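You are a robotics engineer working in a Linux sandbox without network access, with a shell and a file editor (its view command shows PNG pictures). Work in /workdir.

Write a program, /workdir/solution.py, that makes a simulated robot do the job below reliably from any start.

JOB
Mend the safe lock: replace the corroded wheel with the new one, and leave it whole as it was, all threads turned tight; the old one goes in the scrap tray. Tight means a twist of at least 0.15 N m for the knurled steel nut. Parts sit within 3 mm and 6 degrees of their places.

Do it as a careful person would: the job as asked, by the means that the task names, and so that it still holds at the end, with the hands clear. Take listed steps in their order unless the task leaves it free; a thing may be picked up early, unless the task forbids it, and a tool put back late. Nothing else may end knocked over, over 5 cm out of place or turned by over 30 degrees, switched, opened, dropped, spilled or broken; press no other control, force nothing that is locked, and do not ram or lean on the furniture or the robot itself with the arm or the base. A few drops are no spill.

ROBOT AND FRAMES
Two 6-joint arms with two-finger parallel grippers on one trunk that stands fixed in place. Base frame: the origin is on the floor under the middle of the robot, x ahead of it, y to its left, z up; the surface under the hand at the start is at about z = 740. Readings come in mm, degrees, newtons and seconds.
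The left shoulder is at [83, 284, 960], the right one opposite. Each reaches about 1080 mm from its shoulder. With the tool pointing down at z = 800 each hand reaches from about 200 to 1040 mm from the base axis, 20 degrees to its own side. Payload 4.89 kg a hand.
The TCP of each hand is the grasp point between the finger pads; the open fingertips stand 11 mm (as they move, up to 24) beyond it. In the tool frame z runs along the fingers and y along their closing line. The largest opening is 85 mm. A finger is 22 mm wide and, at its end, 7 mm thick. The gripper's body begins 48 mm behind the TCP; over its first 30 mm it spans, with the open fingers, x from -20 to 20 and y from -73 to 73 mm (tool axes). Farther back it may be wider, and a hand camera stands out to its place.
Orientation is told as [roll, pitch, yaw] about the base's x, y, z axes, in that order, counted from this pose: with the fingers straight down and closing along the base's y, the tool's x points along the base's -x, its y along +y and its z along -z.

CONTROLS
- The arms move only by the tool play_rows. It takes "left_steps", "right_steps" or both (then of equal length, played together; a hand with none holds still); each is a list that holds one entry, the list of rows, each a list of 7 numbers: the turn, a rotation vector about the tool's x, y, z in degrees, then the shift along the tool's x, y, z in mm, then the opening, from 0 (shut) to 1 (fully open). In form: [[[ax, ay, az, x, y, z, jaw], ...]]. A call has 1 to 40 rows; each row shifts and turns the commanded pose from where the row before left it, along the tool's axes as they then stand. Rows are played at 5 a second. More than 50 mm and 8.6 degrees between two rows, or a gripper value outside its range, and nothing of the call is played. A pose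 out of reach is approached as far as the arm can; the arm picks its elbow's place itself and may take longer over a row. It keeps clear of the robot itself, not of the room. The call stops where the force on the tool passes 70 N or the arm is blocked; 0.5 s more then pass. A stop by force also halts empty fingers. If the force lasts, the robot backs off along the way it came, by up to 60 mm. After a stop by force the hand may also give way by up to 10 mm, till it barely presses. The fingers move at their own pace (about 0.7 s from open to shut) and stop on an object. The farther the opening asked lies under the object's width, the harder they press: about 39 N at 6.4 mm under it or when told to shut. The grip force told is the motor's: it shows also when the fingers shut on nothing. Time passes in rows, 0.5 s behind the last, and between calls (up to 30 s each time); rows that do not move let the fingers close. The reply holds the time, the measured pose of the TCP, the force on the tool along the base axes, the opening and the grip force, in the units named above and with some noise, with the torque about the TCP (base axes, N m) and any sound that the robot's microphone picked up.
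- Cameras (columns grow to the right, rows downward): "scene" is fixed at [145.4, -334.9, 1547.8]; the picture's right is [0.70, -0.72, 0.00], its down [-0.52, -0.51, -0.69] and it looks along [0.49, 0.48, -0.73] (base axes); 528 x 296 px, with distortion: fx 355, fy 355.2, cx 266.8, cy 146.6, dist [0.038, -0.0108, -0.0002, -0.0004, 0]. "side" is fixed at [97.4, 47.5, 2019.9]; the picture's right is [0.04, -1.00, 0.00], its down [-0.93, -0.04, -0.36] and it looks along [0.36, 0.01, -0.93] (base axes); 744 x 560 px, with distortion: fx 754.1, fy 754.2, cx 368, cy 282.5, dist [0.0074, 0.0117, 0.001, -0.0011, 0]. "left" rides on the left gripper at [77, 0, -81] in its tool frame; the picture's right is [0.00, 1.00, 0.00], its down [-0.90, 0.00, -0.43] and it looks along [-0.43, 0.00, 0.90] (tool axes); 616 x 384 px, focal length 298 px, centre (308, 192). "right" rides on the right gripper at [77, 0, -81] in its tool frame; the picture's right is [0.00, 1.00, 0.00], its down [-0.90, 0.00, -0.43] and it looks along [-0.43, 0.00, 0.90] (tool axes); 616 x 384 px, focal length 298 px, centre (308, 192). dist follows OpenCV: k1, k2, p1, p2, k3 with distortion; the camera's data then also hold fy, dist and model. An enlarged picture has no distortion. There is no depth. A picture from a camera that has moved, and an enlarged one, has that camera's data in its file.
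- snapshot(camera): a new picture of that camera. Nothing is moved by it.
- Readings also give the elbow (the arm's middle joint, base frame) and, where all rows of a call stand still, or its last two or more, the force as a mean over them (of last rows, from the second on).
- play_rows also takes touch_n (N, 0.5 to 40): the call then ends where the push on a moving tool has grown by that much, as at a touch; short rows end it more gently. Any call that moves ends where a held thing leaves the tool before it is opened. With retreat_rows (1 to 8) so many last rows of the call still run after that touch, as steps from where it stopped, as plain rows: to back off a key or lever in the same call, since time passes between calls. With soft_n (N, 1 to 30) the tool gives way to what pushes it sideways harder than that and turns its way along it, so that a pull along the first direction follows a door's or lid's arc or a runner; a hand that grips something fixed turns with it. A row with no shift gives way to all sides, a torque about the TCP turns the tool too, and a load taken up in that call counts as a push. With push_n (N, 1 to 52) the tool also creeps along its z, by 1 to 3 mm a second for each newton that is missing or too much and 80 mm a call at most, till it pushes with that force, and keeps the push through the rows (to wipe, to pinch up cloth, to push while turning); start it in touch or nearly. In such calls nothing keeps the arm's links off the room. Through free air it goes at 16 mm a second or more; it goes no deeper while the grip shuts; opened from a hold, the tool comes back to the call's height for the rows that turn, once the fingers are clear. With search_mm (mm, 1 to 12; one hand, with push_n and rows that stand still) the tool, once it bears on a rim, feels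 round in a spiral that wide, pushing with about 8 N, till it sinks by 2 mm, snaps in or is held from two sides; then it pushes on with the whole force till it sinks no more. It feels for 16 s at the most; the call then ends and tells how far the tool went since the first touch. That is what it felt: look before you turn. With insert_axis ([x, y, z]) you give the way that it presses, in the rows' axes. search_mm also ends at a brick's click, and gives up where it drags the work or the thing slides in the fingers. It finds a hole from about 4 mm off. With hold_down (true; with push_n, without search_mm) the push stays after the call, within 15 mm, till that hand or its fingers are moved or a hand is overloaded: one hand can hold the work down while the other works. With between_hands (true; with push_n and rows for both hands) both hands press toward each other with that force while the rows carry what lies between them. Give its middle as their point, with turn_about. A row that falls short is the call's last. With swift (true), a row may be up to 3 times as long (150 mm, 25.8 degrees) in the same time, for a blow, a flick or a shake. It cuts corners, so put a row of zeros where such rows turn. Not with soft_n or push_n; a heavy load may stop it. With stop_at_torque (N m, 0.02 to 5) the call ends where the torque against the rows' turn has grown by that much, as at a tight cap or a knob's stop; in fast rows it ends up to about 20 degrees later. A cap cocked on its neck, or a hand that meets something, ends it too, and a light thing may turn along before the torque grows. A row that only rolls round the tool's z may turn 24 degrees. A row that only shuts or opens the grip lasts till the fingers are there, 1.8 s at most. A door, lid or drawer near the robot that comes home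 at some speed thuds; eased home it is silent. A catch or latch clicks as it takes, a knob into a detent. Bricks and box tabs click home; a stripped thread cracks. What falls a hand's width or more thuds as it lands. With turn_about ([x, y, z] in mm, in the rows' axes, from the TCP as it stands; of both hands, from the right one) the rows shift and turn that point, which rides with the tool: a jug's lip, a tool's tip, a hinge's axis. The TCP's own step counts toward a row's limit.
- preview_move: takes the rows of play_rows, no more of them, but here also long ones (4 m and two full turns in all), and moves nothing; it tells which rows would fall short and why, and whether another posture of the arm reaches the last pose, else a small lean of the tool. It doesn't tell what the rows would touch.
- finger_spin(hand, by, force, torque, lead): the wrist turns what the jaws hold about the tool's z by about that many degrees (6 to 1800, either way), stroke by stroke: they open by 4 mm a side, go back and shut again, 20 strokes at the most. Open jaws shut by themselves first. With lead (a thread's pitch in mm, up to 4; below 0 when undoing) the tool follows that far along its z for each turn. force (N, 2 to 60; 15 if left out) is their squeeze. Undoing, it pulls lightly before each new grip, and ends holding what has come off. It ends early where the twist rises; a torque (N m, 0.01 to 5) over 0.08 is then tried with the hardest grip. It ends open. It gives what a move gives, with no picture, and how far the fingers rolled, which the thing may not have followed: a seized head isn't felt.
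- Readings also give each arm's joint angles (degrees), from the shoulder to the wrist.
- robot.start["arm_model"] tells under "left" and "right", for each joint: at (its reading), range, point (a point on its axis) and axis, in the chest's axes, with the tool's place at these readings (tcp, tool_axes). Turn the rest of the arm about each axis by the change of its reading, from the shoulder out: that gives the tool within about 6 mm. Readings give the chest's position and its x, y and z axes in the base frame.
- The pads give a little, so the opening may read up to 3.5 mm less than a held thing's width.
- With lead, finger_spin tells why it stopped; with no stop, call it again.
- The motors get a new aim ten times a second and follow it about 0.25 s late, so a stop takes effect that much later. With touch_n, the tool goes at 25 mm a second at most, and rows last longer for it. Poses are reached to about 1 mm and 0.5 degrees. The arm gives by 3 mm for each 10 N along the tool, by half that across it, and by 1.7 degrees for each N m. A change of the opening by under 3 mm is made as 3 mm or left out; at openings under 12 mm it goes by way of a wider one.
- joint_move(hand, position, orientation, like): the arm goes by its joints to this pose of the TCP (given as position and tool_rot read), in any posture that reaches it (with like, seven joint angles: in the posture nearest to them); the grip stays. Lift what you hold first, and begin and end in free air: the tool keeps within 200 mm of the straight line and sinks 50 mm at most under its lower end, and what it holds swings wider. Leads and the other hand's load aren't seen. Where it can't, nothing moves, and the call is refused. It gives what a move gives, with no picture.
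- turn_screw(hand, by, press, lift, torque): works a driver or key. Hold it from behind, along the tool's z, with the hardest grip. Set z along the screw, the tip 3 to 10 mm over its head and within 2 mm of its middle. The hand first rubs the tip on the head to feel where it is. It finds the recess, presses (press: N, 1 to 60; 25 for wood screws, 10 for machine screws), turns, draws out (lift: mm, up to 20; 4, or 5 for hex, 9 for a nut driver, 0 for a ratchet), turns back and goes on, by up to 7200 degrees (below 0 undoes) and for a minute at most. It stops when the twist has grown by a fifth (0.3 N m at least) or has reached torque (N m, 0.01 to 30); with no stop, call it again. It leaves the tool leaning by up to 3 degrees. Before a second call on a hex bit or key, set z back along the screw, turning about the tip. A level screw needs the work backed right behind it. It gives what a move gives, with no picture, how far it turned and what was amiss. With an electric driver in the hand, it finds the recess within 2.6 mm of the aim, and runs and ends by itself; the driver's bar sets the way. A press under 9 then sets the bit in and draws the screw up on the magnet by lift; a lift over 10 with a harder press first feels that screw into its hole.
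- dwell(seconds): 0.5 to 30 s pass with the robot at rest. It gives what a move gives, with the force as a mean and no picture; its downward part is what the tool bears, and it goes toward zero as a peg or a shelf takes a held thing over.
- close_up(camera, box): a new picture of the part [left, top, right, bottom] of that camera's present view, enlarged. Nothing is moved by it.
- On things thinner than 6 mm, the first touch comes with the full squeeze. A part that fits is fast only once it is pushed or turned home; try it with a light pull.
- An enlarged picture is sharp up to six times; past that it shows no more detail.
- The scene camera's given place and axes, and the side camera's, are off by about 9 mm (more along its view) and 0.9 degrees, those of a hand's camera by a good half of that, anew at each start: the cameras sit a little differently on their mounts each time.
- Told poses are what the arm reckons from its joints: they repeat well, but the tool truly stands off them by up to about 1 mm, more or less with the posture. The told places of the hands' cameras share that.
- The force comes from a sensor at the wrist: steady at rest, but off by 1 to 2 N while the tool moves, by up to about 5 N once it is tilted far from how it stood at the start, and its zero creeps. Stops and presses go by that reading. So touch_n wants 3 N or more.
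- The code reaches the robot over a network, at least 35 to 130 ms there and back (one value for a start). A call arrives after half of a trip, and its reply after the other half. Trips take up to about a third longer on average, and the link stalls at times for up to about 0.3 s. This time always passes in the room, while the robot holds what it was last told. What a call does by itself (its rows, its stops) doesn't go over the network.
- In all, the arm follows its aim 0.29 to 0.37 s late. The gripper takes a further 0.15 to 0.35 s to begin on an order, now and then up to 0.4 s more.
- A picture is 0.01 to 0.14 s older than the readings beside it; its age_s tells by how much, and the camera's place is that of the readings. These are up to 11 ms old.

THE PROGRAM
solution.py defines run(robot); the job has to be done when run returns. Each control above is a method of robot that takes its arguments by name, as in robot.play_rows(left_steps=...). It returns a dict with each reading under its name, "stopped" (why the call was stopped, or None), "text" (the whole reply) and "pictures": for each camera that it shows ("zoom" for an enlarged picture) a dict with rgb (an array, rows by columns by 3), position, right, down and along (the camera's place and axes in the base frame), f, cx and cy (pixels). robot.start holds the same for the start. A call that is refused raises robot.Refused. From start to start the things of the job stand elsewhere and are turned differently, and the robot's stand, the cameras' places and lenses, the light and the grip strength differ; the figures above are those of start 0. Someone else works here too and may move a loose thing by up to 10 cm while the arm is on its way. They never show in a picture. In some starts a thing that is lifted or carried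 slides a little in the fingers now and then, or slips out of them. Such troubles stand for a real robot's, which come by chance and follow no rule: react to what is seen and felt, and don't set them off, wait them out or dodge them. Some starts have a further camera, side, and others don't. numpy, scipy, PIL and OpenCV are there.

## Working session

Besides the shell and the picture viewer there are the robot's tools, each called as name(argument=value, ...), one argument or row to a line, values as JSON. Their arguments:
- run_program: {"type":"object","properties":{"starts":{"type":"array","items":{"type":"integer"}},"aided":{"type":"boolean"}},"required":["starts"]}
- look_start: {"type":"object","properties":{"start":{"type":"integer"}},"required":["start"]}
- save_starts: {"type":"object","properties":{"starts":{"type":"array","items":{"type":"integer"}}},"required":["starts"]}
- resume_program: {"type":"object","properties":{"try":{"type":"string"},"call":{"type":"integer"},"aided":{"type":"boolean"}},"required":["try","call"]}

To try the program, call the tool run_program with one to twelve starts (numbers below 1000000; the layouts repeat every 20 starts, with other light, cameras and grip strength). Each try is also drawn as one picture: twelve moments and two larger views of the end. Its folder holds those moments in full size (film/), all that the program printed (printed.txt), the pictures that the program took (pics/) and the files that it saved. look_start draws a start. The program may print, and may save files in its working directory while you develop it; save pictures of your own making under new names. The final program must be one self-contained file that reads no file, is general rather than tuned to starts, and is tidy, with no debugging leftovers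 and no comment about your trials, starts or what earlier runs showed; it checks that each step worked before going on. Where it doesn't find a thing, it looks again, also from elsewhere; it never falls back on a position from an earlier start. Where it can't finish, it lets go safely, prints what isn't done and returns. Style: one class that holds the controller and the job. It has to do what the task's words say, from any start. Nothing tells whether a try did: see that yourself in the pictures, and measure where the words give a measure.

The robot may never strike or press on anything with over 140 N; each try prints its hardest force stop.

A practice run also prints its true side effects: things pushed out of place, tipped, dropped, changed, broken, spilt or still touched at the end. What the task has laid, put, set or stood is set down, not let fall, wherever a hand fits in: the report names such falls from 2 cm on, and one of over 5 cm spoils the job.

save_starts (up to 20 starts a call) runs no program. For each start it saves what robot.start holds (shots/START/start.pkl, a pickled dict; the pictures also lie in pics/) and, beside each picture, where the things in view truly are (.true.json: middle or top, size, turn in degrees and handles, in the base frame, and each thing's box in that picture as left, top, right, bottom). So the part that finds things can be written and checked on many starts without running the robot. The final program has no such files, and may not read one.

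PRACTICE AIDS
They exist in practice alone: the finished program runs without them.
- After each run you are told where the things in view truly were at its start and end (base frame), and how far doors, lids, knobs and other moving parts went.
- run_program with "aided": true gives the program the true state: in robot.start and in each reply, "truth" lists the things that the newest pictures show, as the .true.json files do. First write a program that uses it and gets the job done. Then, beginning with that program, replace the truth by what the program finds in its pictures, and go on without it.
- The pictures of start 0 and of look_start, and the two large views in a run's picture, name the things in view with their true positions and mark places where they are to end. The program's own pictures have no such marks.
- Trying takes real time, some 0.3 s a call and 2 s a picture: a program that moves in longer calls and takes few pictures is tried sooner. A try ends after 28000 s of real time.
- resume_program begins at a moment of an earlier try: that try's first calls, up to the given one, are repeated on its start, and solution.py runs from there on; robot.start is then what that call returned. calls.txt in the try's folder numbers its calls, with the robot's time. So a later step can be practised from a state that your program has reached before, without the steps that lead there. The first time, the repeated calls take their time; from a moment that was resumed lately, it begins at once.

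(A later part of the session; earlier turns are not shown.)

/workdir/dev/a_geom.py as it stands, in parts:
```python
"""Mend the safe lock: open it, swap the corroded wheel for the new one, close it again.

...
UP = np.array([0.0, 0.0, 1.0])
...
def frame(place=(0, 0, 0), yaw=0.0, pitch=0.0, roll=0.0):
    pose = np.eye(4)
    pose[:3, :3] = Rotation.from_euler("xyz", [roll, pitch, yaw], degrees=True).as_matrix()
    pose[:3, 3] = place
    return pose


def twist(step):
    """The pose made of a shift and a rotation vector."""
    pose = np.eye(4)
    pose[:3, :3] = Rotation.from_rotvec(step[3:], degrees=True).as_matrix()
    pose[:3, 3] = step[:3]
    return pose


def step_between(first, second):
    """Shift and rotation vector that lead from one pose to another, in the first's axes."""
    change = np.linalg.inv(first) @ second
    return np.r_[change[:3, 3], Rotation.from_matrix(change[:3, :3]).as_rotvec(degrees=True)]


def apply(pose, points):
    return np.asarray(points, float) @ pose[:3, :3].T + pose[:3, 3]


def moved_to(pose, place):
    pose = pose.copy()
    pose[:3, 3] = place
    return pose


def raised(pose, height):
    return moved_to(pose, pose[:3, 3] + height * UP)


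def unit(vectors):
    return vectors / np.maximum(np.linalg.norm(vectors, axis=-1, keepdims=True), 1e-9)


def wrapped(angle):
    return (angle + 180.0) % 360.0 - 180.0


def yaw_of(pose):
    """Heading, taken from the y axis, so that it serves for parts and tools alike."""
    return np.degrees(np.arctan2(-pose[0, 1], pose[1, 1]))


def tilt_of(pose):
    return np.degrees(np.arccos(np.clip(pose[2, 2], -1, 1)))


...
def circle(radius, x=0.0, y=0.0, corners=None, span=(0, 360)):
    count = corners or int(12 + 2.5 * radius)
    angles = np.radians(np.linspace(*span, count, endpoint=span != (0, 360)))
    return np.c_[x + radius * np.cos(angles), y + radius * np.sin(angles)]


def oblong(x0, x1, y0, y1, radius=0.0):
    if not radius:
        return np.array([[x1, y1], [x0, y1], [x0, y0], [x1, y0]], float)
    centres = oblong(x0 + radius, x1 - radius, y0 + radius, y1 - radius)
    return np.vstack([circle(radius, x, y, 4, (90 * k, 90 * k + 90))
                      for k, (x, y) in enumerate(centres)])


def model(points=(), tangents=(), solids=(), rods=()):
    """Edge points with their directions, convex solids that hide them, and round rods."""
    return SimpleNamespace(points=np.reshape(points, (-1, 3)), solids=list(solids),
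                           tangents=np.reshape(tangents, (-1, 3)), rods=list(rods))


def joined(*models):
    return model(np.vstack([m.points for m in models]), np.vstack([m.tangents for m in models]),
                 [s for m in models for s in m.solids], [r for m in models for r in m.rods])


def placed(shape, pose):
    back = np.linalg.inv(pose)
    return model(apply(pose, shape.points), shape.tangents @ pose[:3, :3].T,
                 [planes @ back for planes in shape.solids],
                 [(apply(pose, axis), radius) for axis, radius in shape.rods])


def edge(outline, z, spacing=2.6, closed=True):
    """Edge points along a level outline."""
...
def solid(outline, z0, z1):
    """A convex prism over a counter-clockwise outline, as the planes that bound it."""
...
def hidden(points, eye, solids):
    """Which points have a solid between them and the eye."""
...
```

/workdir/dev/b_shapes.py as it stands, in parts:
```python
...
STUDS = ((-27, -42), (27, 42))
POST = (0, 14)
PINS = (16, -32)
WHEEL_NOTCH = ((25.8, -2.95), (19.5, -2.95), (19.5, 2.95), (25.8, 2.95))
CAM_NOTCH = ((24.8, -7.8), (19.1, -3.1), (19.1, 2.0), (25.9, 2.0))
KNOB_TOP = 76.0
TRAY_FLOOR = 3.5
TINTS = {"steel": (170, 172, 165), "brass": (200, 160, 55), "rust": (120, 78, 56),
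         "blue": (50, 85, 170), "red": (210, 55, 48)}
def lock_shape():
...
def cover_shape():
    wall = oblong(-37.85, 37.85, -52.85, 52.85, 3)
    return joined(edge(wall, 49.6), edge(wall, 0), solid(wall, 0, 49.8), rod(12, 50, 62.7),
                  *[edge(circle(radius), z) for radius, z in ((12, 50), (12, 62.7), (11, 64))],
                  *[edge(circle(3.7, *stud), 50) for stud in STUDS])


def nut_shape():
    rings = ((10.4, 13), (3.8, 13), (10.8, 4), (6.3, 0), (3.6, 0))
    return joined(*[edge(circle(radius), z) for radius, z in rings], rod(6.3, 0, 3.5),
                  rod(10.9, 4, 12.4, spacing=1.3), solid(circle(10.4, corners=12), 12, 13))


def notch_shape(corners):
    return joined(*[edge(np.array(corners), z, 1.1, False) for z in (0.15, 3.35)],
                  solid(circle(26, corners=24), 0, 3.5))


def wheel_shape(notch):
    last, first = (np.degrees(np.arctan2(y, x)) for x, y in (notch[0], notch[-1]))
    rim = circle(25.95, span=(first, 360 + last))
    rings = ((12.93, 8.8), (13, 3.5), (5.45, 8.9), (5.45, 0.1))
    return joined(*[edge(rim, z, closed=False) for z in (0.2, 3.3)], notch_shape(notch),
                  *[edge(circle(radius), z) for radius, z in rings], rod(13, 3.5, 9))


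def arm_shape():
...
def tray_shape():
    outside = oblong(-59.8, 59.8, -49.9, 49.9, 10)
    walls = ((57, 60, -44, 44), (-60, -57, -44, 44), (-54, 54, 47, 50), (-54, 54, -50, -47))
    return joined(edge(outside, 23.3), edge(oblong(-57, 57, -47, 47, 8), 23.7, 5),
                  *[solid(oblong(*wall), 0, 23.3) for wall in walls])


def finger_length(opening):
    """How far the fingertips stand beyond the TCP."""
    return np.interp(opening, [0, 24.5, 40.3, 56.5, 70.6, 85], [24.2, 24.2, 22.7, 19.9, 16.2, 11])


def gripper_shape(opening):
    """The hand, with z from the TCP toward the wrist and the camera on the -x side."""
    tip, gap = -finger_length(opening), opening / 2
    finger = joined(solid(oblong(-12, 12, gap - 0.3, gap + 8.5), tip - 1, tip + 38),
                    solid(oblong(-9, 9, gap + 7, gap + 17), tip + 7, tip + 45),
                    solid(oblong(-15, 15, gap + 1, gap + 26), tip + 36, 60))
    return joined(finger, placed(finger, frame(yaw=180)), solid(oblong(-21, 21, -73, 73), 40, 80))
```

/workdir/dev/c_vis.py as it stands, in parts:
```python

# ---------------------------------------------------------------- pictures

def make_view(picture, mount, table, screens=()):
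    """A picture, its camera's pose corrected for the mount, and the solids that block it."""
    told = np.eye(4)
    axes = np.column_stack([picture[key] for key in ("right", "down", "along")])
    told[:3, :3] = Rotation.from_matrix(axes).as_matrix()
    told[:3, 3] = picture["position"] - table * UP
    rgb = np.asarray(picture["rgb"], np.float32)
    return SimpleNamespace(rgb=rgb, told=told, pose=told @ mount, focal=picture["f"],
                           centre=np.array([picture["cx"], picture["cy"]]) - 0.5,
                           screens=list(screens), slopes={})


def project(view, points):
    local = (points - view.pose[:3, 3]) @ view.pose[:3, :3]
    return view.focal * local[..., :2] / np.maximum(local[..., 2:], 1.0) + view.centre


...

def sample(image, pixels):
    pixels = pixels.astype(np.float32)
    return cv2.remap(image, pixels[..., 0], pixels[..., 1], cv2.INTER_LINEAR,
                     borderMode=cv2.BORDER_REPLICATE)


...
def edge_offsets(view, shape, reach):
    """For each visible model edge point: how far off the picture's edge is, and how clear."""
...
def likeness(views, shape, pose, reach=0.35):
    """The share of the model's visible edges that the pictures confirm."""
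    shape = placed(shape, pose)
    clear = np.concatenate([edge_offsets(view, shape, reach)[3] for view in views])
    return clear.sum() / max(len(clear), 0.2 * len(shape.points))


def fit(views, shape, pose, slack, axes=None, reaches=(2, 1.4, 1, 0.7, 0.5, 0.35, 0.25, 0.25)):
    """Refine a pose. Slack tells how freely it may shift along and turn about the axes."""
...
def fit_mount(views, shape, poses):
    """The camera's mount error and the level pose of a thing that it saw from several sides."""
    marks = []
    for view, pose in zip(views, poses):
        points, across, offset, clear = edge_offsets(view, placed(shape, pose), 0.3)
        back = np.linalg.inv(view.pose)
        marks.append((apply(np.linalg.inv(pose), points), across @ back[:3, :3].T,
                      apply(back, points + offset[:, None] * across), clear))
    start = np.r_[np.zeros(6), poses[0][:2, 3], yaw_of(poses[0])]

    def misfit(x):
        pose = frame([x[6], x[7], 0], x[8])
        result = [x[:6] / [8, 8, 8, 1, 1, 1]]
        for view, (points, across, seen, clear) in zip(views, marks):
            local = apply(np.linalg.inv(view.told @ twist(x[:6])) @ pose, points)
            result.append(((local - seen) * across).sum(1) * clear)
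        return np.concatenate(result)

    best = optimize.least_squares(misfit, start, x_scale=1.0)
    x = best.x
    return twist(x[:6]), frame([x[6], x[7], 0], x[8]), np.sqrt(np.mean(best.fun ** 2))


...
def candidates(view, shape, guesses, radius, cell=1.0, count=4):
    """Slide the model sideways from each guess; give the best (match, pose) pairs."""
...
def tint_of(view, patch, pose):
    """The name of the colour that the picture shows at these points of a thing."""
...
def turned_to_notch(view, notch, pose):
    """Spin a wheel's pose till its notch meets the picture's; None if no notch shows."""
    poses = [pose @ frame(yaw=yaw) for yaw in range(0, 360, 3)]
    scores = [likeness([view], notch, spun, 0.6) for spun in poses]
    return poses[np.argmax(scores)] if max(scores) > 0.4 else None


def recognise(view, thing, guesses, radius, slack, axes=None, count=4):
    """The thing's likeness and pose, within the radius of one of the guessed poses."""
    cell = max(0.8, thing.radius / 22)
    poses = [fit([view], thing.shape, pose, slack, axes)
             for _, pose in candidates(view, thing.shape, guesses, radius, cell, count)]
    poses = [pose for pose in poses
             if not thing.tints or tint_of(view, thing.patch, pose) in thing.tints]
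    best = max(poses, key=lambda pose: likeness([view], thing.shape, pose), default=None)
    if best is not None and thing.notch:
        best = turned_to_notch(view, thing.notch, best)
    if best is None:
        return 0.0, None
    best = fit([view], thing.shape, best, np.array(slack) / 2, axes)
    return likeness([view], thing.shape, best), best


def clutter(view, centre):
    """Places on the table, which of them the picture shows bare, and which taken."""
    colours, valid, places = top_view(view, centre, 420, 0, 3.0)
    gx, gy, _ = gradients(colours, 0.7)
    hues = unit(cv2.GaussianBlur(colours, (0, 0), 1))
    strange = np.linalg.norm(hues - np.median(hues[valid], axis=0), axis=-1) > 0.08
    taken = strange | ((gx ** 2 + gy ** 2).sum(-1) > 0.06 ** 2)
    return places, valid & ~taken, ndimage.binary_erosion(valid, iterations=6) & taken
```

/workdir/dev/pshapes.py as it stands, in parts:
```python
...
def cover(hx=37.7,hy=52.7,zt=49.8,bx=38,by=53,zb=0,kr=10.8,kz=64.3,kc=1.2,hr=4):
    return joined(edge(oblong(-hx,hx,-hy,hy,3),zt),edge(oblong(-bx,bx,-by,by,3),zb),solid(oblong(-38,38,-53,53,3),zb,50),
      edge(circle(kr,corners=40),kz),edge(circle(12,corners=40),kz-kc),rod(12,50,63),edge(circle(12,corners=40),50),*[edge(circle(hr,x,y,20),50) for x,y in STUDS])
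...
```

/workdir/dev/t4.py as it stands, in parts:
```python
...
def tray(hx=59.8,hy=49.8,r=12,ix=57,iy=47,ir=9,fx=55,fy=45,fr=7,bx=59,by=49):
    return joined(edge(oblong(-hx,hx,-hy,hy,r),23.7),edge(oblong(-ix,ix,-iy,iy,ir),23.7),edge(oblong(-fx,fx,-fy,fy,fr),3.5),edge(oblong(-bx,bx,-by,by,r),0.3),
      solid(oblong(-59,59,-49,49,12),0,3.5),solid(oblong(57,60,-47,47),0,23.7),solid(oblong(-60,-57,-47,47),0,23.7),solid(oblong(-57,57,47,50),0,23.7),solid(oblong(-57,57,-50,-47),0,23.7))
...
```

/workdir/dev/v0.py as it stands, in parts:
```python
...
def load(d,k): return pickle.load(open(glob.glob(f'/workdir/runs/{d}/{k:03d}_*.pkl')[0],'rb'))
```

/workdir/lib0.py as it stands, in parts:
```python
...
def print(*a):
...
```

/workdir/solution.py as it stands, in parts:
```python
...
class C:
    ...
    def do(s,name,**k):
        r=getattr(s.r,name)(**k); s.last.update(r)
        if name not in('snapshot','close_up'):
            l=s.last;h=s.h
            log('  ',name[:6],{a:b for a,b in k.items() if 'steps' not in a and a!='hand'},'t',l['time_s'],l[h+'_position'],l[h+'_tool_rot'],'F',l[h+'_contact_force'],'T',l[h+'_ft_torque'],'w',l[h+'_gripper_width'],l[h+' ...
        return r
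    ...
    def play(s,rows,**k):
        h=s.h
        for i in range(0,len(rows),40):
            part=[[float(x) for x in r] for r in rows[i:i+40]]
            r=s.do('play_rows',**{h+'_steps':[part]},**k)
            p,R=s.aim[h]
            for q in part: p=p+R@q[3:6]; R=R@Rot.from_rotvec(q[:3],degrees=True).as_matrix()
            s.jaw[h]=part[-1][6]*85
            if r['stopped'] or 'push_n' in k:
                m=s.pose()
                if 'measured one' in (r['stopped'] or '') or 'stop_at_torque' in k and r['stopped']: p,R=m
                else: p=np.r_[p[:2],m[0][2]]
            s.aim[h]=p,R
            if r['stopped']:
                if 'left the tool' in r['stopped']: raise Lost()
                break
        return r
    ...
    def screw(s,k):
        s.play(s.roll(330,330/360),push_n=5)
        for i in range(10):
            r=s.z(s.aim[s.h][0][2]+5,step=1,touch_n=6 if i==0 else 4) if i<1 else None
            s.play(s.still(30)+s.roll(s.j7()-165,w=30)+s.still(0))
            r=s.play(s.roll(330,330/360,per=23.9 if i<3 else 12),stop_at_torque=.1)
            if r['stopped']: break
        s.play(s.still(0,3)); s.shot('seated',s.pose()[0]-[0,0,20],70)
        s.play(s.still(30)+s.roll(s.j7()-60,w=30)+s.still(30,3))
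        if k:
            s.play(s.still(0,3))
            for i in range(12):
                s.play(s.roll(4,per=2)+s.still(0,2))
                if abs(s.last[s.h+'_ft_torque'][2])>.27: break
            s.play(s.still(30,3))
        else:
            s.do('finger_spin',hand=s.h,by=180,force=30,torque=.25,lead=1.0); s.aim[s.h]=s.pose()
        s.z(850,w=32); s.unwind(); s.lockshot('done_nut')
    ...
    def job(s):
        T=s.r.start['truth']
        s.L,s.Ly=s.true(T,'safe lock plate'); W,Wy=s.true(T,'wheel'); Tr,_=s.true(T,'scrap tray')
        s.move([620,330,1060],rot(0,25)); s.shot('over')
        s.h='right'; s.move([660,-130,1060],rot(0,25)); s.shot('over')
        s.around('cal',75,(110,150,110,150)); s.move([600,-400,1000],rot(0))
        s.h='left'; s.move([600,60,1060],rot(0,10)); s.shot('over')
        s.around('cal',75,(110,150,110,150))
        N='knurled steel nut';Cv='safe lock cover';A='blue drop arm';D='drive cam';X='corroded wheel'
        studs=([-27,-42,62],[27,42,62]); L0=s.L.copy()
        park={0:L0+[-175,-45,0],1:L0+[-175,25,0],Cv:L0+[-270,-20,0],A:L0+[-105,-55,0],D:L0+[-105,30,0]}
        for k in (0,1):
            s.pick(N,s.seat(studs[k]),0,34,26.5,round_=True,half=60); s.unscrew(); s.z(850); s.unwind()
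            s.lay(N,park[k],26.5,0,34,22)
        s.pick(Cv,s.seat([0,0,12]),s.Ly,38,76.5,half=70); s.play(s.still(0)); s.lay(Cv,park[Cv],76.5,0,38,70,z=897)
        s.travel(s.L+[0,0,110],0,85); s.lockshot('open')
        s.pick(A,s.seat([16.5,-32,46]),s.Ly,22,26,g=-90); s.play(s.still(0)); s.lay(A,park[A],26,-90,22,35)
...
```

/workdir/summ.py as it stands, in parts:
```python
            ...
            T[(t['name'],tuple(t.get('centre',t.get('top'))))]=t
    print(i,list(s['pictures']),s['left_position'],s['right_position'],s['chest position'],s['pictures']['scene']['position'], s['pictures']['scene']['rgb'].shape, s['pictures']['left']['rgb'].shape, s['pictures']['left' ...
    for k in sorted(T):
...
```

View /workdir/pics/m.png

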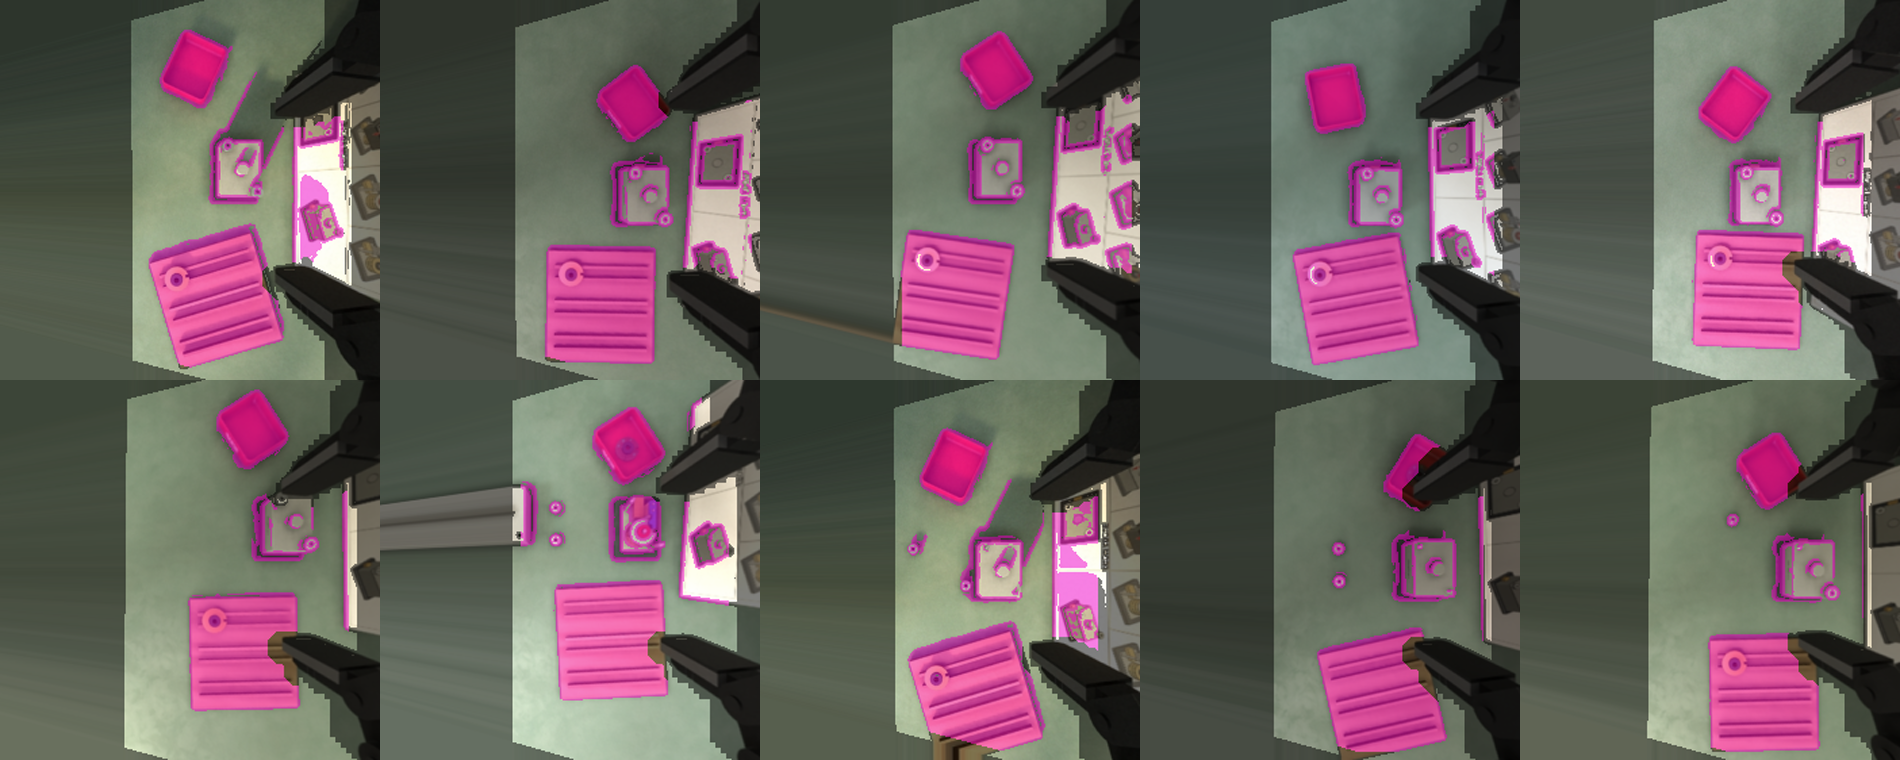

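```bash
cd /workdir/dev; cat >> b_shapes.py <<'E'


def hand_shape(opening):
    return joined(gripper_shape(opening), solid(oblong(-102, -55, -24, 24), 68, 115),
                  solid(circle(42, corners=8), 75, 170), solid(circle(62, corners=8), 170, 305))


def new_thing(name, shape, period=360, tint=None, patch=None, notch=None, **more):
    """Period is the turn after which it looks the same; patch holds points of its tint."""
    middle = (shape.points.min(0) + shape.points.max(0)) / 2
    radius = np.linalg.norm((shape.points - middle)[:, :2], axis=1).max()
    return SimpleNamespace(name=name, shape=shape, period=period, tint=tint, patch=patch,
                           notch=notch, middle=middle, radius=radius, pose=None, seated=False,
                           **more)


def new_part(name, shape, seat, grip, width, rise, pinch, **more):
    """A part of the lock.

    It comes free when lifted from its seat by rise. The hand takes it from the top at the
    pose grip, where it is width wide. To be turned over it is taken at pinch: a point and
    the width there.
    """
    return new_thing(name, shape, seat=frame(seat), grip=grip, width=width, rise=rise,
                     pinch=pinch, **more)


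def new_nut(stud):
    return new_part("nut", nut_shape(), [*stud, 62], frame([0, 0, 26.5]), 22, 10,
                    ([0, 0, 8.5], 22), period=0)


def new_cover():
    return new_part("cover", cover_shape(), [0, 0, 12], frame([0, 0, 76]), 24, 60,
                    ([0, 0, 63], 24), period=180)


def new_arm():
    return new_part("drop arm", arm_shape(), [*PINS, 45.6], frame([0, 0, 25.7], -90), 12, 12,
                    ([2, 13.4, 4], 53), tint="blue",
                    patch=edge(oblong(1, 3, 10, 36), 4).points)


def new_wheel(name, level, tint="brass", notch=WHEEL_NOTCH):
    return new_part(name, wheel_shape(notch), [*POST, 15 + 9 * level], frame([0, 0, 28.2]), 26,
                    41 - 9 * level, ([0, 0, 1.75], 52), tint=tint, notch=notch_shape(notch),
                    patch=edge(circle(22), 1.75).points)
E
python - <<'E'
s=open('b_shapes.py').read()
s=s.replace('''TINTS = {"steel": (170, 172, 165), "brass": (200, 160, 55), "rust": (120, 78, 56),''','''TINTS = {"steel": (170, 168, 160), "brass": (200, 162, 70), "rust": (120, 84, 64),''')
open('b_shapes.py','w').write(s)
s=open('c_vis.py').read()
a=s.index('def recognise'); b=s.index('def clutter')
s=s[:a]+'''def recognise(view, thing, guesses, radius, slack, axes=None, count=3, tint=None):
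    """The thing's likeness and pose, within the radius of one of the guessed poses."""
    cell = np.clip(thing.radius / 22, 0.9, 2)
    poses = [fit([view], thing.shape, pose, slack, axes)
             for _, pose in candidates(view, thing.shape, guesses, radius, cell, count)]
    poses = [pose for pose in poses if not tint or tint_of(view, thing.patch, pose) == tint]
    best = max(poses, key=lambda pose: likeness([view], thing.shape, pose), default=None)
    if best is not None and thing.notch:
        best = turned_to_notch(view, thing.notch, best)
    if best is None:
        return 0.0, None
    best = fit([view], thing.shape, best, slack, axes, (0.7, 0.5, 0.35, 0.25, 0.25))
    return likeness([view], thing.shape, best), best


'''+s[b:]
open('c_vis.py','w').write(s)
E
cat > d_ctrl.py <<'E'


# ---------------------------------------------------------------- the job

TABLE = 740.0  # nominal; each hand feels for the true height, and z is counted from there
WIDE_OPEN = 85.0
WRIST_OFFSET = 127.0
WRIST_SWING = 163.0
PITCH = 1.0
TIGHT = 0.25
SEEN = 0.5
LEVEL = (6, 6, 0.4, 0.15, 0.15, 4)
LOOSE = (6, 6, 6, 10, 10, 10)
PINCHED = (3, 1, 3, 0.7, 8, 8)


class Setback(Exception):
    """A step did not work out."""


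class LockMender:
    """The controller of the two arms, and the job that it does with them."""

    def __init__(self, robot):
        self.robot = robot
        self.readings = dict(robot.start)
        self.hands = [self.new_hand("left", 1), self.new_hand("right", -1)]
        self.hand = self.hands[0]
        self.load = None
        self.held = None
        self.spots = None
        self.room = None

        self.body = lock_shape()
        self.nuts = [new_nut(stud) for stud in STUDS]
        self.cover = new_cover()
        self.arm = new_arm()
        self.cam = new_wheel("drive cam", 3, "steel", CAM_NOTCH)
        self.wheels = [new_wheel("wheel", level) for level in (2, 1, 0)]
        self.spare = new_wheel("new wheel", 2)
        self.parts = [*self.nuts, self.cover, self.arm, self.cam, *self.wheels, self.spare]
        self.lock = new_thing("lock", self.body, period=180, seat=None)
        self.tray = new_thing("scrap tray", tray_shape(), period=180, seat=None)
        for part in self.parts:
            self.set_seated(part, part is not self.spare)

    def new_hand(self, side, sign):
        chest = np.array(self.readings["chest axes"]).T
        shoulder = chest @ self.readings["arm_model"][side]["point"][0]
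        self.hand = SimpleNamespace(side=side, sign=sign, table=TABLE, mount=np.eye(4),
                                    shoulder=shoulder + self.readings["chest position"],
                                    opening=WIDE_OPEN)
        self.hand.aim = self.tool()
        self.hand.lens = make_view(self.readings["pictures"][side], np.eye(4), TABLE)
        self.hand.camera = np.linalg.inv(self.tool()) @ self.hand.lens.told
        return self.hand

    # ------------------------------------------------------------ readings and moves

    def call(self, control, **arguments):
        try:
            reply = getattr(self.robot, control)(**arguments)
        except self.robot.Refused as refusal:
            raise Setback(f"{control} was refused: {refusal}") from refusal
        self.readings.update(reply)
        return reply

    def reading(self, name):
        return np.array(self.readings[f"{self.hand.side}_{name}"], float)

    def tool(self):
        """The hand's measured pose, with its z toward the wrist."""
        roll, pitch, yaw = self.reading("tool_rot")
        return frame(self.reading("position") - self.hand.table * UP, yaw, pitch, roll)

    def play(self, poses, opening=None, **options):
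        """Play one row for each pose; tell whether something stopped them."""
        hand = self.hand
        hand.opening = hand.opening if opening is None else opening
        for first in range(0, len(poses), 40):
            start, rows = hand.aim, []
            for pose in poses[first:first + 40]:
                step = np.round(step_between(hand.aim, pose) * [-1, 1, -1, -1, 1, -1], 4).tolist()
                rows.append([*step[3:], *step[:3], hand.opening / WIDE_OPEN])
                hand.aim = pose
            stopped = self.call("play_rows", **{f"{hand.side}_steps": [rows]}, **options)["stopped"]
            self.track_aim(start, stopped, options)
            if self.load and self.reading("gripper_width") < 5:
                part = self.load
                self.let_go(part.width + 12)
                raise Setback(f"the {part.name} slipped out of the fingers")
            if stopped:
                return True
        return False

    def track_aim(self, start, stopped, options):
        """Keep the estimate of the commanded pose, from which the next row counts."""
        aim, tool = self.hand.aim, self.tool()
        if stopped and "touch_n" in options:
            way = unit(aim[:3, 3] - start[:3, 3])
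            aim = moved_to(aim, aim[:3, 3] + way * (way @ (tool[:3, 3] - aim[:3, 3])))
        error = step_between(aim, tool)
        adrift = np.abs(error).max() > 2.5 or "measured" in (stopped or "")
        self.hand.aim = tool if adrift or "search_mm" in options else aim @ twist(0.3 * error)

    def move(self, goal, opening=None, pace=30.0, **options):
        return self.play(between(self.hand.aim, goal, pace), opening, **options)

    def lift(self, height, pace=8.0, **options):
        return self.move(raised(self.hand.aim, height), pace=pace, **options)

    def jaws(self, opening):
        self.play([self.hand.aim], opening)

    def let_go(self, opening):
        if self.load:
            self.load.pose = self.pose_of(self.load)
            self.load = None
        self.jaws(opening)

    def bearing(self, place):
        """The hand's heading at this place when its wrist is in the middle of its range."""
        x, y = (place[:2] - self.hand.shoulder[:2])
        aside = np.arcsin(min(WRIST_OFFSET / np.hypot(x, y), 1))
        return np.degrees(np.arctan2(y, x) + self.hand.sign * aside)

    def winding(self, pose):
        """How far the wrist is wound from the middle of its range at this pose."""
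        return wrapped(yaw_of(pose) - self.bearing(pose[:3, 3]))

    def travel(self, goal, opening=None):
        """Go to a pose over all that is in the way; a load is carried no higher than need be."""
        ends = []
        for pose in (self.hand.aim, goal):
            roll, pitch, yaw = Rotation.from_matrix(pose[:3, :3]).as_euler("xyz", degrees=True)
            bearing = self.bearing(pose[:3, 3])
            ends.append([*pose[:3, 3], bearing + wrapped(yaw - bearing), pitch, roll])
        change = np.subtract(*ends)
        count = 2 + int(max(np.linalg.norm(change[:2]) / 30, np.abs(change[3:]).sum() / 8))
        way = [frame(stop[:3], *stop[3:]) for stop in np.linspace(*ends, count)]
        if np.abs(change[[0, 1, 3, 4, 5]]).max() > 6:
            obstacles = self.surroundings().points
            way = [raised(pose, self.headroom(pose, obstacles)) for pose in way]
        way = [self.hand.aim, way[0], *way, way[-1], goal]
        self.play([pose for a, b in zip(way, way[1:]) for pose in between(a, b, 35)], opening)
        if np.abs(step_between(goal, self.tool())).max() > 5:
            raise Setback(f"the {self.hand.side} hand did not get to where it was sent")

    def headroom(self, pose, obstacles):
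        """How much higher than this pose the hand has to pass."""
        points = apply(pose, [[x, 0, -finger_length(0)] for x in (-11, 11)])
        floor = 90.0
        if self.load and tilt_of(pose) < 35:
            points = np.vstack([points, apply(pose @ self.held, self.load.shape.points)])
            reach = max(np.linalg.norm(points[:, :2] - pose[:2, 3], axis=1).max(), 35) + 22
            near = np.linalg.norm(obstacles[:, :2] - pose[:2, 3], axis=1) < reach
            floor = obstacles[near, 2].max(initial=24) + 8
        return max(floor - points[:, 2].min(), 0)

    def rest(self):
        self.travel(frame([560, 420 * self.hand.sign, 320]), WIDE_OPEN)

    def use(self, hand):
        if hand is not self.hand:
            self.rest()
            self.hand = hand

    def use_nearest(self, *poses):
        """Work with the hand that reaches these poses best."""
        def stretch(hand):
            distance = max(np.linalg.norm(pose[:2, 3] - hand.shoulder[:2]) for pose in poses)
            return distance - 60 * (hand is self.hand)
        self.use(min(self.hands, key=stretch))

    # ------------------------------------------------------------ what lies where

    def set_seated(self, part, seated):
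        if part.seated and not seated:
            part.pose = self.pose_of(part)
        part.seated = seated
        shown = [*self.nuts, self.cover] if self.cover.seated else self.parts
        self.lock.shape = joined(self.body, *[placed(p.shape, p.seat) for p in shown if p.seated])

    def pose_of(self, thing):
        if thing is self.load:
            return self.tool() @ self.held
        if thing.seated and self.lock.pose is not None:
            return self.lock.pose @ thing.seat
        return thing.pose

    def surroundings(self, *but):
        """One model of all known things but these and the load."""
        things = [thing for thing in (self.lock, self.tray, *self.parts)
                  if all(thing is not other for other in (self.load, *but))]
        return joined(model(), *[
            placed(self.body if thing is self.lock else thing.shape, self.pose_of(thing))
            for thing in things if self.pose_of(thing) is not None])

    def crowding(self, pose, opening, obstacles):
        """How many of these points the hand would come down on."""
        below = pose[:3, 3] - 1e5 * UP
        return hidden(obstacles, below, placed(hand_shape(opening), pose).solids).sum()

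    # ------------------------------------------------------------ looking

    def look(self, points=None):
        """A picture from the hand's camera: all of it, or enlarged around these points."""
        hand = self.hand
        if points is None:
            picture = self.call("snapshot", camera=hand.side)["pictures"][hand.side]
        else:
            hand.lens.pose = self.tool() @ hand.camera @ hand.mount
            box = box_around(hand.lens, points)
            picture = self.call("close_up", camera=hand.side, box=box)["pictures"]["zoom"]
        fingers = placed(gripper_shape(self.reading("gripper_width")), self.tool())
        return make_view(picture, hand.mount, hand.table, fingers.solids)

    def face(self, target, distance, heading=0.0, pitch=20.0, aside=0.0):
        """Bring the empty hand's camera to bear on a point."""
        sight = apply(self.hand.camera, [aside, -0.1 * distance, distance])
        self.travel(frame(target, heading, pitch) @ frame(-sight), WIDE_OPEN)

    def survey(self):
        """Find the lock, set both hands by it, and map the bare table before it."""
        self.use(self.hands[1])
        self.lock.pose = self.search(self.lock, np.array([620.0, 0, 0]))
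        self.calibrate()
        self.use(self.hands[0])
        self.calibrate()
        lock = self.lock.pose[:3, 3]
        self.face(lock - [170, 0, 0], 420)
        places, bare, _ = clutter(self.look(), lock - [170, 0, 0])
        room = 3.0 * ndimage.distance_transform_edt(bare)[::4, ::4]
        places = places[::4, ::4]
        keep = (room > 35) & (places[..., 0] < lock[0] - 80)
        self.spots, self.room = places[keep], room[keep]
        self.spare.pose = self.search(self.spare, lock)
        self.tray.pose = self.search(self.tray, lock)

    def calibrate(self):
        """Learn how the hand's camera sits, and how high the table is, from the shut lock."""
        hand, lock = self.hand, self.lock
        views, poses = [], []
        for heading, pitch, aside in ((125, 0, 40), (50, 25, -40), (0, -12, 40), (-50, 25, 40),
                                      (-125, 0, -40)):
            target = apply(lock.pose, [0, 0, 50])
            self.face(target, 200, self.bearing(target) + heading, pitch, aside)
            view = self.look(apply(lock.pose, 1.25 * lock.shape.points))
            guesses = [raised(lock.pose, height) for height in range(-16, 17, 4)]
            score, pose = recognise(view, lock, guesses, 30, (8, 8, 8, 1, 1, 4))
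            if score > SEEN:
                views.append(view)
                poses.append(pose)
        if len(views) < 4:
            raise Setback(f"the {hand.side} camera did not make out the lock")
        for _ in range(3):
            hand.mount, lock.pose = fit_mount(views, lock.shape, poses)
            for view in views:
                view.pose = view.told @ hand.mount
            poses = [fit([view], lock.shape, pose, (2, 2, 2, 0.5, 0.5, 1))
                     for view, pose in zip(views, [lock.pose] * len(views))]
        knob = frame(lock.pose[:3, 3] * [1, 1, 0] + (KNOB_TOP + finger_length(0)) * UP)
        self.travel(raised(knob, lock.pose[2, 3] + 8), 0)
        if not self.lift(-16, 1.0, touch_n=4):
            raise Setback("the cover's knob was not felt")
        hand.table += self.tool()[2, 3] - knob[2, 3]
        hand.aim = moved_to(hand.aim, [*hand.aim[:2, 3], knob[2, 3]])
        lock.pose = raised(lock.pose, -lock.pose[2, 3])

    def search(self, thing, near):
        """Look for a thing all over the table, from several places; give its pose."""
        for shift, heading, tumbled in (((-40, 0), 0, False), ((0, 0), 70, True),
                                        ((-60, 200), 0, False), ((-60, -200), 0, False),
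                                        ((-200, 0), 0, False), ((0, 0), -70, True)):
            centre = np.array([*(near[:2] + shift), 0])
            if self.spots is not None:
                self.use_nearest(frame(centre))
            self.face(centre, 400, heading)
            for spot in self.hiding_places(thing, self.look(), centre, near):
                view = self.look(spot + np.c_[circle(thing.radius + 50), np.zeros(
                    len(circle(thing.radius + 50)))])
                guesses = self.lying_poses(thing, spot, view.pose[:3, 3], tumbled)
                slack = (8, 8, 8, 1, 1, 4) if thing.seat is None else LOOSE
                view.screens += self.lookalikes(thing)
                score, pose = recognise(view, thing, guesses, 45, slack, count=8, tint=thing.tint)
                if score > SEEN:
                    return self.steadied(thing, pose)
        raise Setback(f"the {thing.name} was not found")

    def lookalikes(self, thing):
        """Solids that mask the other parts of the same kind."""
        twins = [part for part in self.parts if part is not thing and part.radius == thing.radius
                 and self.pose_of(part) is not None]
        mask = solid(circle(thing.radius + 2, corners=16), -1, 14)
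        return [placed(mask, self.pose_of(twin)).solids[0] for twin in twins]

    def hiding_places(self, thing, view, centre, near):
        """Spots worth a closer look: where the outline matches best, then all that isn't bare."""
        view.screens += self.lookalikes(thing)
        yaws = range(0, thing.period, 10) if thing.period and not thing.notch else [0]
        guesses = [frame(centre + height * UP, yaw) for yaw in yaws for height in (0, 17)]
        eye = view.pose[:3, 3]
        best = apply(candidates(view, thing.shape, guesses, 330, 2.0)[0][1], thing.middle)
        yield eye + (best - eye) * eye[2] / (eye[2] - best[2])
        places, _, taken = clutter(view, centre)
        places = places[taken]
        for _ in range(8):
            if len(places) == 0:
                return
            nearest = places[np.linalg.norm(places - near, axis=1).argmin()]
            spot = places[np.abs(places - nearest).max(1) < 40].mean(0)
            places = places[np.abs(places - spot).max(1) > 42]
            yield spot

    def lying_poses(self, thing, spot, eye, tumbled):
        """The ways in which a thing may lie on the line of sight to a spot of the table."""
        spins = range(0, thing.period, 10) if thing.period and not thing.notch else [0]
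        turns = [frame(yaw=spin) for spin in spins]
        heights = [0]
        if thing.seat is not None:
            heights = [0, 17, 40, 62]
            turns += [frame(yaw=spin, pitch=180) for spin in spins]
            if not thing.notch:
                turns += [frame(yaw=yaw, pitch=pitch) for yaw in range(0, 360, 12)
                          for pitch in ((-90, 90) if thing.period else (90,))]
            if tumbled:
                turns += [frame(yaw=yaw, pitch=tilt) @ frame(yaw=spin - yaw) for spin in spins[::2]
                          for yaw in range(0, 360, 45) for tilt in (20, 45, 135, 160)]
        poses = []
        for turn in turns:
            turn = turn @ frame(-thing.middle)
            lowest = apply(turn, thing.shape.points)[:, 2].min()
            if thing.seat is None:
                lowest = -thing.middle[2]
            poses += [frame(spot + (eye - spot) * (height - lowest) / eye[2]) @ turn
                      for height in heights]
        return poses

    def steadied(self, thing, pose):
        """Of the poses that look the same, the one nearest to the thing's last."""
        last = self.pose_of(thing)
        last = np.eye(4) if last is None else last
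        change = last[:3, :3].T @ pose[:3, :3]
        spin = np.degrees(np.arctan2(change[0, 1] - change[1, 0], change[0, 0] + change[1, 1]))
        return pose @ frame(yaw=thing.period * round(spin / thing.period) if thing.period else spin)

    def see(self, thing):
        """The pose of a thing that is in view about where it is expected, or None."""
        expected = self.pose_of(thing)
        view = self.look(apply(expected, thing.shape.points))
        guesses, slack, axes = [expected], LEVEL, None
        if thing is self.load:
            slack, axes = PINCHED, self.tool()
            pivot = axes @ frame([0, 0, -20])
            guesses = [pivot @ frame([0, 0, sag], pitch=pitch) @ np.linalg.inv(pivot) @ expected
                       for sag in (0, -4) for pitch in (0, -8, 8, -18, 18)]
        elif thing.seat is not None:
            slack = LOOSE
            view.screens += self.surroundings(thing).solids
            guesses = [raised(expected, height) @ frame(yaw=yaw)
                       for height in (0, -4, 4) for yaw in (0, -8, 8)]
        elif self.load:
            view.screens += placed(self.load.shape, self.pose_of(self.load)).solids
        score, pose = recognise(view, thing, guesses, 12, slack, axes)
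        return self.steadied(thing, pose) if score > SEEN else None

    def update(self, thing):
        """Look at a thing and note where it is; tell whether it was seen."""
        pose = self.see(thing)
        if pose is not None and thing is self.load:
            self.held = np.linalg.inv(self.tool()) @ pose
        elif pose is not None:
            thing.pose = pose
        return pose is not None

    def locate(self, thing):
        """Look at the lock or the tray with the hand empty, and search if it has gone."""
        self.face(apply(thing.pose, thing.middle), 200, pitch=0)
        if not self.update(thing):
            thing.pose = self.search(thing, thing.pose[:3, 3])
            thing.pose = frame(thing.pose[:3, 3] * [1, 1, 0], yaw_of(thing.pose))
            self.face(apply(thing.pose, thing.middle), 200, 40, 0)
            if not self.update(thing):
                raise Setback(f"the {thing.name} could not be made out")

    def sits_right(self, part):
        """Look whether a part sits in its place; if not, it counts as loose."""
        self.locate(self.lock)
        pose = self.see(part)
        if pose is not None:
            error = step_between(self.pose_of(part), pose)
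            if np.linalg.norm(error[:3]) < 2.5 and np.linalg.norm(error[3:]) < 3.5:
                return True
        self.set_seated(part, False)
        part.pose = part.pose if pose is None else pose
        return False

    # ------------------------------------------------------------ taking and setting down

    def grasps(self, part):
        """Hand poses that take the part as it lies, with its width there; the best first."""
        pose = self.pose_of(part)
        if tilt_of(pose) < 40:
            spins = (0, 180) if part is self.arm else (0, 20, -20, 180, 45, -45, 135, -135, 90, -90)
            options = [(pose @ frame(yaw=spin) @ part.grip, part.width) for spin in spins]
        else:
            point, width = part.pinch
            if part is self.arm:
                axes = [pose[:3, 1]]
            elif tilt_of(pose) > 168:
                axes = [frame(yaw=yaw)[:3, 1] for yaw in (0, 45, -45, 90)]
            else:
                axes = [unit(np.cross(UP, pose[:3, 2]))]
            options = []
            for lean in (-33, 0, 20):
                for axis in (*axes, *np.negative(axes)):
                    over = frame(apply(pose, point), np.degrees(np.arctan2(-axis[0], axis[1])),
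                                 roll=np.degrees(np.arcsin(axis[2])))
                    if lean == 0 or over[:3, 0] @ pose[:3, 2] < 0.25:
                        back = frame([0, 0, finger_length(width) - 5])
                        options.append((over @ frame(pitch=lean) @ back, width))
        obstacles = self.surroundings(part).points
        options = [option for option in options if abs(self.winding(option[0])) < WRIST_SWING]
        return sorted(options, key=lambda o: self.crowding(o[0], o[1] + 7, obstacles) // 6)

    def approach(self, part, choice):
        """Bring the open fingers around a part, looking at it on the way; give its width."""
        for _ in range(5):
            options = self.grasps(part)
            grasp, width = options[choice % len(options)]
            self.travel(grasp @ frame([0, 0, 28]), width + 9)
            expected = self.pose_of(part)
            if part.seated:
                if not self.update(self.lock):
                    self.locate(self.lock)
                    continue
            elif not self.update(part):
                part.pose = self.search(part, expected[:3, 3])
                continue
            grasp = self.pose_of(part) @ np.linalg.inv(expected) @ grasp
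            if np.abs(step_between(expected, self.pose_of(part))).max() < 6:
                self.move(grasp @ frame([0, 0, 17]))
                if self.move(grasp, pace=2.5, touch_n=4):
                    self.move(self.hand.aim @ frame([0, 0, 1.3 + width / 100]))
                return width
        raise Setback(f"the {part.name} could not be approached")

    def grip(self, part, width):
        self.jaws(0)
        if not width - 4 < self.reading("gripper_width") < width + 2:
            self.jaws(width + 9)
            raise Setback(f"the fingers missed the {part.name}")

    def take_up(self, part):
        self.held = np.linalg.inv(self.tool()) @ self.pose_of(part)
        self.set_seated(part, False)
        self.load = part

    def pick(self, part, choice):
        """Take a part from wherever it is, and see how it sits in the fingers."""
        width = self.approach(part, choice)
        rise = part.rise + 5 if part.seated else 12
        if part.seated and part.name == "nut":
            self.unscrew(part)
        else:
            self.grip(part, width)
        self.take_up(part)
        if self.lift(rise, 4, touch_n=9):
            raise Setback(f"the {part.name} does not come free")
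        self.update(part)

    def set_down(self, part, goal):
        """Lower the load till it rests with the hand at about the goal, and let go."""
        self.travel(raised(goal, 30))
        self.lift(-20, 4, touch_n=4)
        touched = self.move(raised(goal, -9), pace=1.5, touch_n=4)
        if not touched or self.tool()[2, 3] > goal[2, 3] + 13:
            self.lift(25)
            return False
        self.lift(0.7)
        self.let_go(self.reading("gripper_width").item() + 10)
        self.lift(25)
        return True

    def resting_grasps(self, part, spot):
        """Hand poses that rest the load on a spot, as near to upright as the wrist can turn it."""
        axis = self.held[:3, 2]
        pitch = -np.degrees(np.arctan2(axis[0], axis[2]))
        if abs(pitch) < 30:
            facing = yaw_of(self.lock.pose) - yaw_of(frame(pitch=pitch) @ self.held)
            headings = [facing + turn for turn in (0, 45, -45, 90, -90)]
        else:
            pitch += 360 * (pitch < -150)
            aside = -70 if pitch > 0 else 110
            headings = [self.bearing(spot) + self.hand.sign * (aside + turn) for turn in (-20, 15)]
            while not -40 < pitch < 100 and not (part.notch and pitch > 0):
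                pitch -= 90 * np.sign(pitch)
        for heading in headings:
            turn = frame(yaw=heading, pitch=min(pitch, 75))
            lowest = apply(turn @ self.held, part.shape.points)[:, 2].min()
            pose = moved_to(turn, spot - [*apply(turn @ self.held, part.middle)[:2], lowest])
            if abs(self.winding(pose)) < WRIST_SWING:
                yield pose

    def set_aside(self, part):
        """Set the load down on a bare spot near the lock."""
        obstacles = self.surroundings().points
        distances = np.linalg.norm(self.spots[:, None, :2] - obstacles[::3, :2], axis=2)
        room = np.minimum(self.room, (distances - 0.45 * obstacles[::3, 2]).min(1))
        away = np.linalg.norm(self.spots - self.lock.pose[:3, 3], axis=1)
        tried = []
        for index in np.argsort(away + 20 * np.maximum(part.radius + 35 - room, 0))[:300]:
            spot = self.spots[index]
            if len(tried) == 3 or any(np.linalg.norm(spot - other) < 90 for other in tried):
                continue
            goals = [goal for goal in self.resting_grasps(part, spot)
                     if not self.crowding(raised(goal, -10), 65, obstacles)]
            if goals and self.set_down(part, goals[0]):
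                return
            tried += [spot] * bool(goals)
        raise Setback(f"there is no room to set the {part.name} down")

    # ------------------------------------------------------------ fitting

    def feed(self, part, depth, heading=None):
        """Lower the load onto its guide till it is no more than depth above its seat."""
        def goal():
            seat = self.lock.pose @ part.seat
            if heading is not None:
                seat = frame(seat[:3, 3], heading + yaw_of(self.held))
            return seat @ np.linalg.inv(self.held)

        self.travel(raised(goal(), part.rise + 8))
        for _ in range(4):
            if not (self.update(self.lock) and self.update(part)):
                raise Setback(f"the lock or the {part.name} over it could not be made out")
            self.move(raised(goal(), part.rise + 2))
            self.lift(-part.rise - 5, 3 if part is self.cover else 1.5, touch_n=5)
            for options in ({"push_n": 7}, {"push_n": 7, "search_mm": 2}):
                if self.tool()[2, 3] > goal()[2, 3] + depth:
                    self.play([self.hand.aim] * 8, **options)
            if self.tool()[2, 3] <= goal()[2, 3] + depth:
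                return
            self.lift(goal()[2, 3] + part.rise + 8 - self.hand.aim[2, 3], 3)
        raise Setback(f"the {part.name} does not go onto its seat")

    def stroke(self, turn, opening=None, lead=0.0, pace=23.0, **options):
        """Roll the hand about its own axis; a turn above 0 is the way that undoes a nut."""
        shares = np.linspace(0, 1, 2 + int(abs(turn) / pace))[1:]
        poses = [self.hand.aim @ frame([0, 0, lead * share * turn / 360], share * turn)
                 for share in shares]
        return self.play(poses, opening, **options)

    def regrip(self, nut, winding):
        self.jaws(nut.width + 8)
        self.stroke(winding - self.winding(self.hand.aim))
        self.grip(nut, nut.width)

    def is_fast(self):
        """Pull lightly at the nut in the fingers to feel whether its thread holds it."""
        height, pulled = self.tool()[2, 3], 0
        for pulled in range(1, 9):
            self.play([raised(self.hand.aim, 1)] * 2)
            if self.tool()[2, 3] > height + 1.8:
                return False
            if self.reading("contact_force")[2] < -3.5:
                break
        self.lift(-min(pulled, 2))
        return True

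    def unscrew(self, nut):
        for stroke in range(16):
            self.regrip(nut, -WRIST_SWING)
            self.stroke(2 * WRIST_SWING, lead=PITCH)
            if stroke >= 3 and not self.is_fast():
                self.set_seated(nut, False)
                nut.pose = self.tool() @ np.linalg.inv(nut.grip)
                return
        raise Setback("a nut does not come off its thread")

    def start_thread(self, nut):
        """Turn the held nut about its stud, under a light push, till the thread takes it."""
        stud = (self.lock.pose @ nut.seat)[:3, 3]
        for _ in range(4):
            self.feed(nut, 7.7, self.bearing(stud) + WRIST_SWING - 3)
            axis = self.hand.aim @ self.held
            self.play([axis @ frame(yaw=-8 * row) @ np.linalg.inv(self.held)
                       for row in range(1, 41)], push_n=5)
            if self.is_fast():
                return
            self.lift(8)
        raise Setback("a nut does not take its thread")

    def tighten(self, nut):
        """Run a started nut down and turn it tight."""
        for _ in range(12):
            self.regrip(nut, WRIST_SWING)
            if self.stroke(-2 * WRIST_SWING, lead=PITCH, pace=15, stop_at_torque=0.1):
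                break
        for _ in range(3):
            self.jaws(nut.width + 8)
            self.stroke(60 - self.winding(self.hand.aim))
            reply = self.call("finger_spin", hand=self.hand.side, by=180, force=30, torque=TIGHT,
                              lead=PITCH)
            self.hand.aim, self.hand.opening = self.tool(), nut.width + 9
            if "rose to the torque" in reply["text"]:
                self.lift(25)
                return
        raise Setback("a nut does not come tight")

    # ------------------------------------------------------------ the steps of the job

    def take_out(self, part, choice):
        self.use_nearest(self.lock.pose, self.pose_of(part))
        self.pick(part, choice)
        self.set_aside(part)

    def pick_upright(self, part, choice, goal):
        """Take a part by its top, turning it on the table first where that is needed."""
        for _ in range(6):
            self.use_nearest(goal, self.pose_of(part))
            self.pick(part, choice)
            there = goal @ np.linalg.inv(self.held)
            crowded = self.crowding(there, part.width + 4, self.surroundings().points) > 12
            awkward = part.period and (crowded or abs(self.winding(there)) > WRIST_SWING)
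            if tilt_of(self.held) < 6 and not awkward:
                return
            self.set_aside(part)
            choice = 0
        raise Setback(f"the {part.name} could not be turned upright")

    def scrap(self, part, choice):
        self.use_nearest(self.tray.pose, self.pose_of(part))
        self.locate(self.tray)
        floor = apply(self.tray.pose, [0, 0, TRAY_FLOOR])
        self.pick_upright(part, choice, frame(floor, yaw_of(self.lock.pose)))
        goal = next(self.resting_grasps(part, floor))
        self.travel(raised(goal, 45))
        if not self.update(self.tray):
            raise Setback("the scrap tray is no longer where it was")
        if not self.set_down(part, goal) or not self.lies_in_tray(part):
            raise Setback(f"the {part.name} did not come to lie in the tray")

    def lies_in_tray(self, part):
        self.locate(self.tray)
        return self.update(part) and np.abs(step_between(self.tray.pose, part.pose)[:3]).max() < 30

    def put_in(self, part, choice):
        seat = self.lock.pose @ part.seat
        self.pick_upright(part, choice, seat)
        if part.name == "nut":
            self.start_thread(part)
        else:
            self.feed(part, 1.8)
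        self.let_go(part.width + 8)
        self.set_seated(part, True)
        if part.name == "nut":
            self.tighten(part)
        else:
            self.lift(25)
        if not self.sits_right(part):
            raise Setback(f"the {part.name} does not sit right")

    def persist(self, step, part):
        """Do a step; after a setback put the load down, look again and start it anew."""
        reasons = []
        while True:
            try:
                if reasons:
                    self.recover()
                    self.locate(self.lock)
                return step(part, sum("missed" in reason for reason in reasons) // 2)
            except Setback as setback:
                reasons.append(str(setback))
                if len(reasons) == 8:
                    raise
                print(f"Trying again: {setback}.")

    def recover(self):
        """Leave the hand empty and clear of the work."""
        if self.load and self.lift(10, 2, touch_n=9):
            self.lift(-3)
            self.let_go(self.load.width + 8)
        if self.load:
            self.set_aside(self.load)
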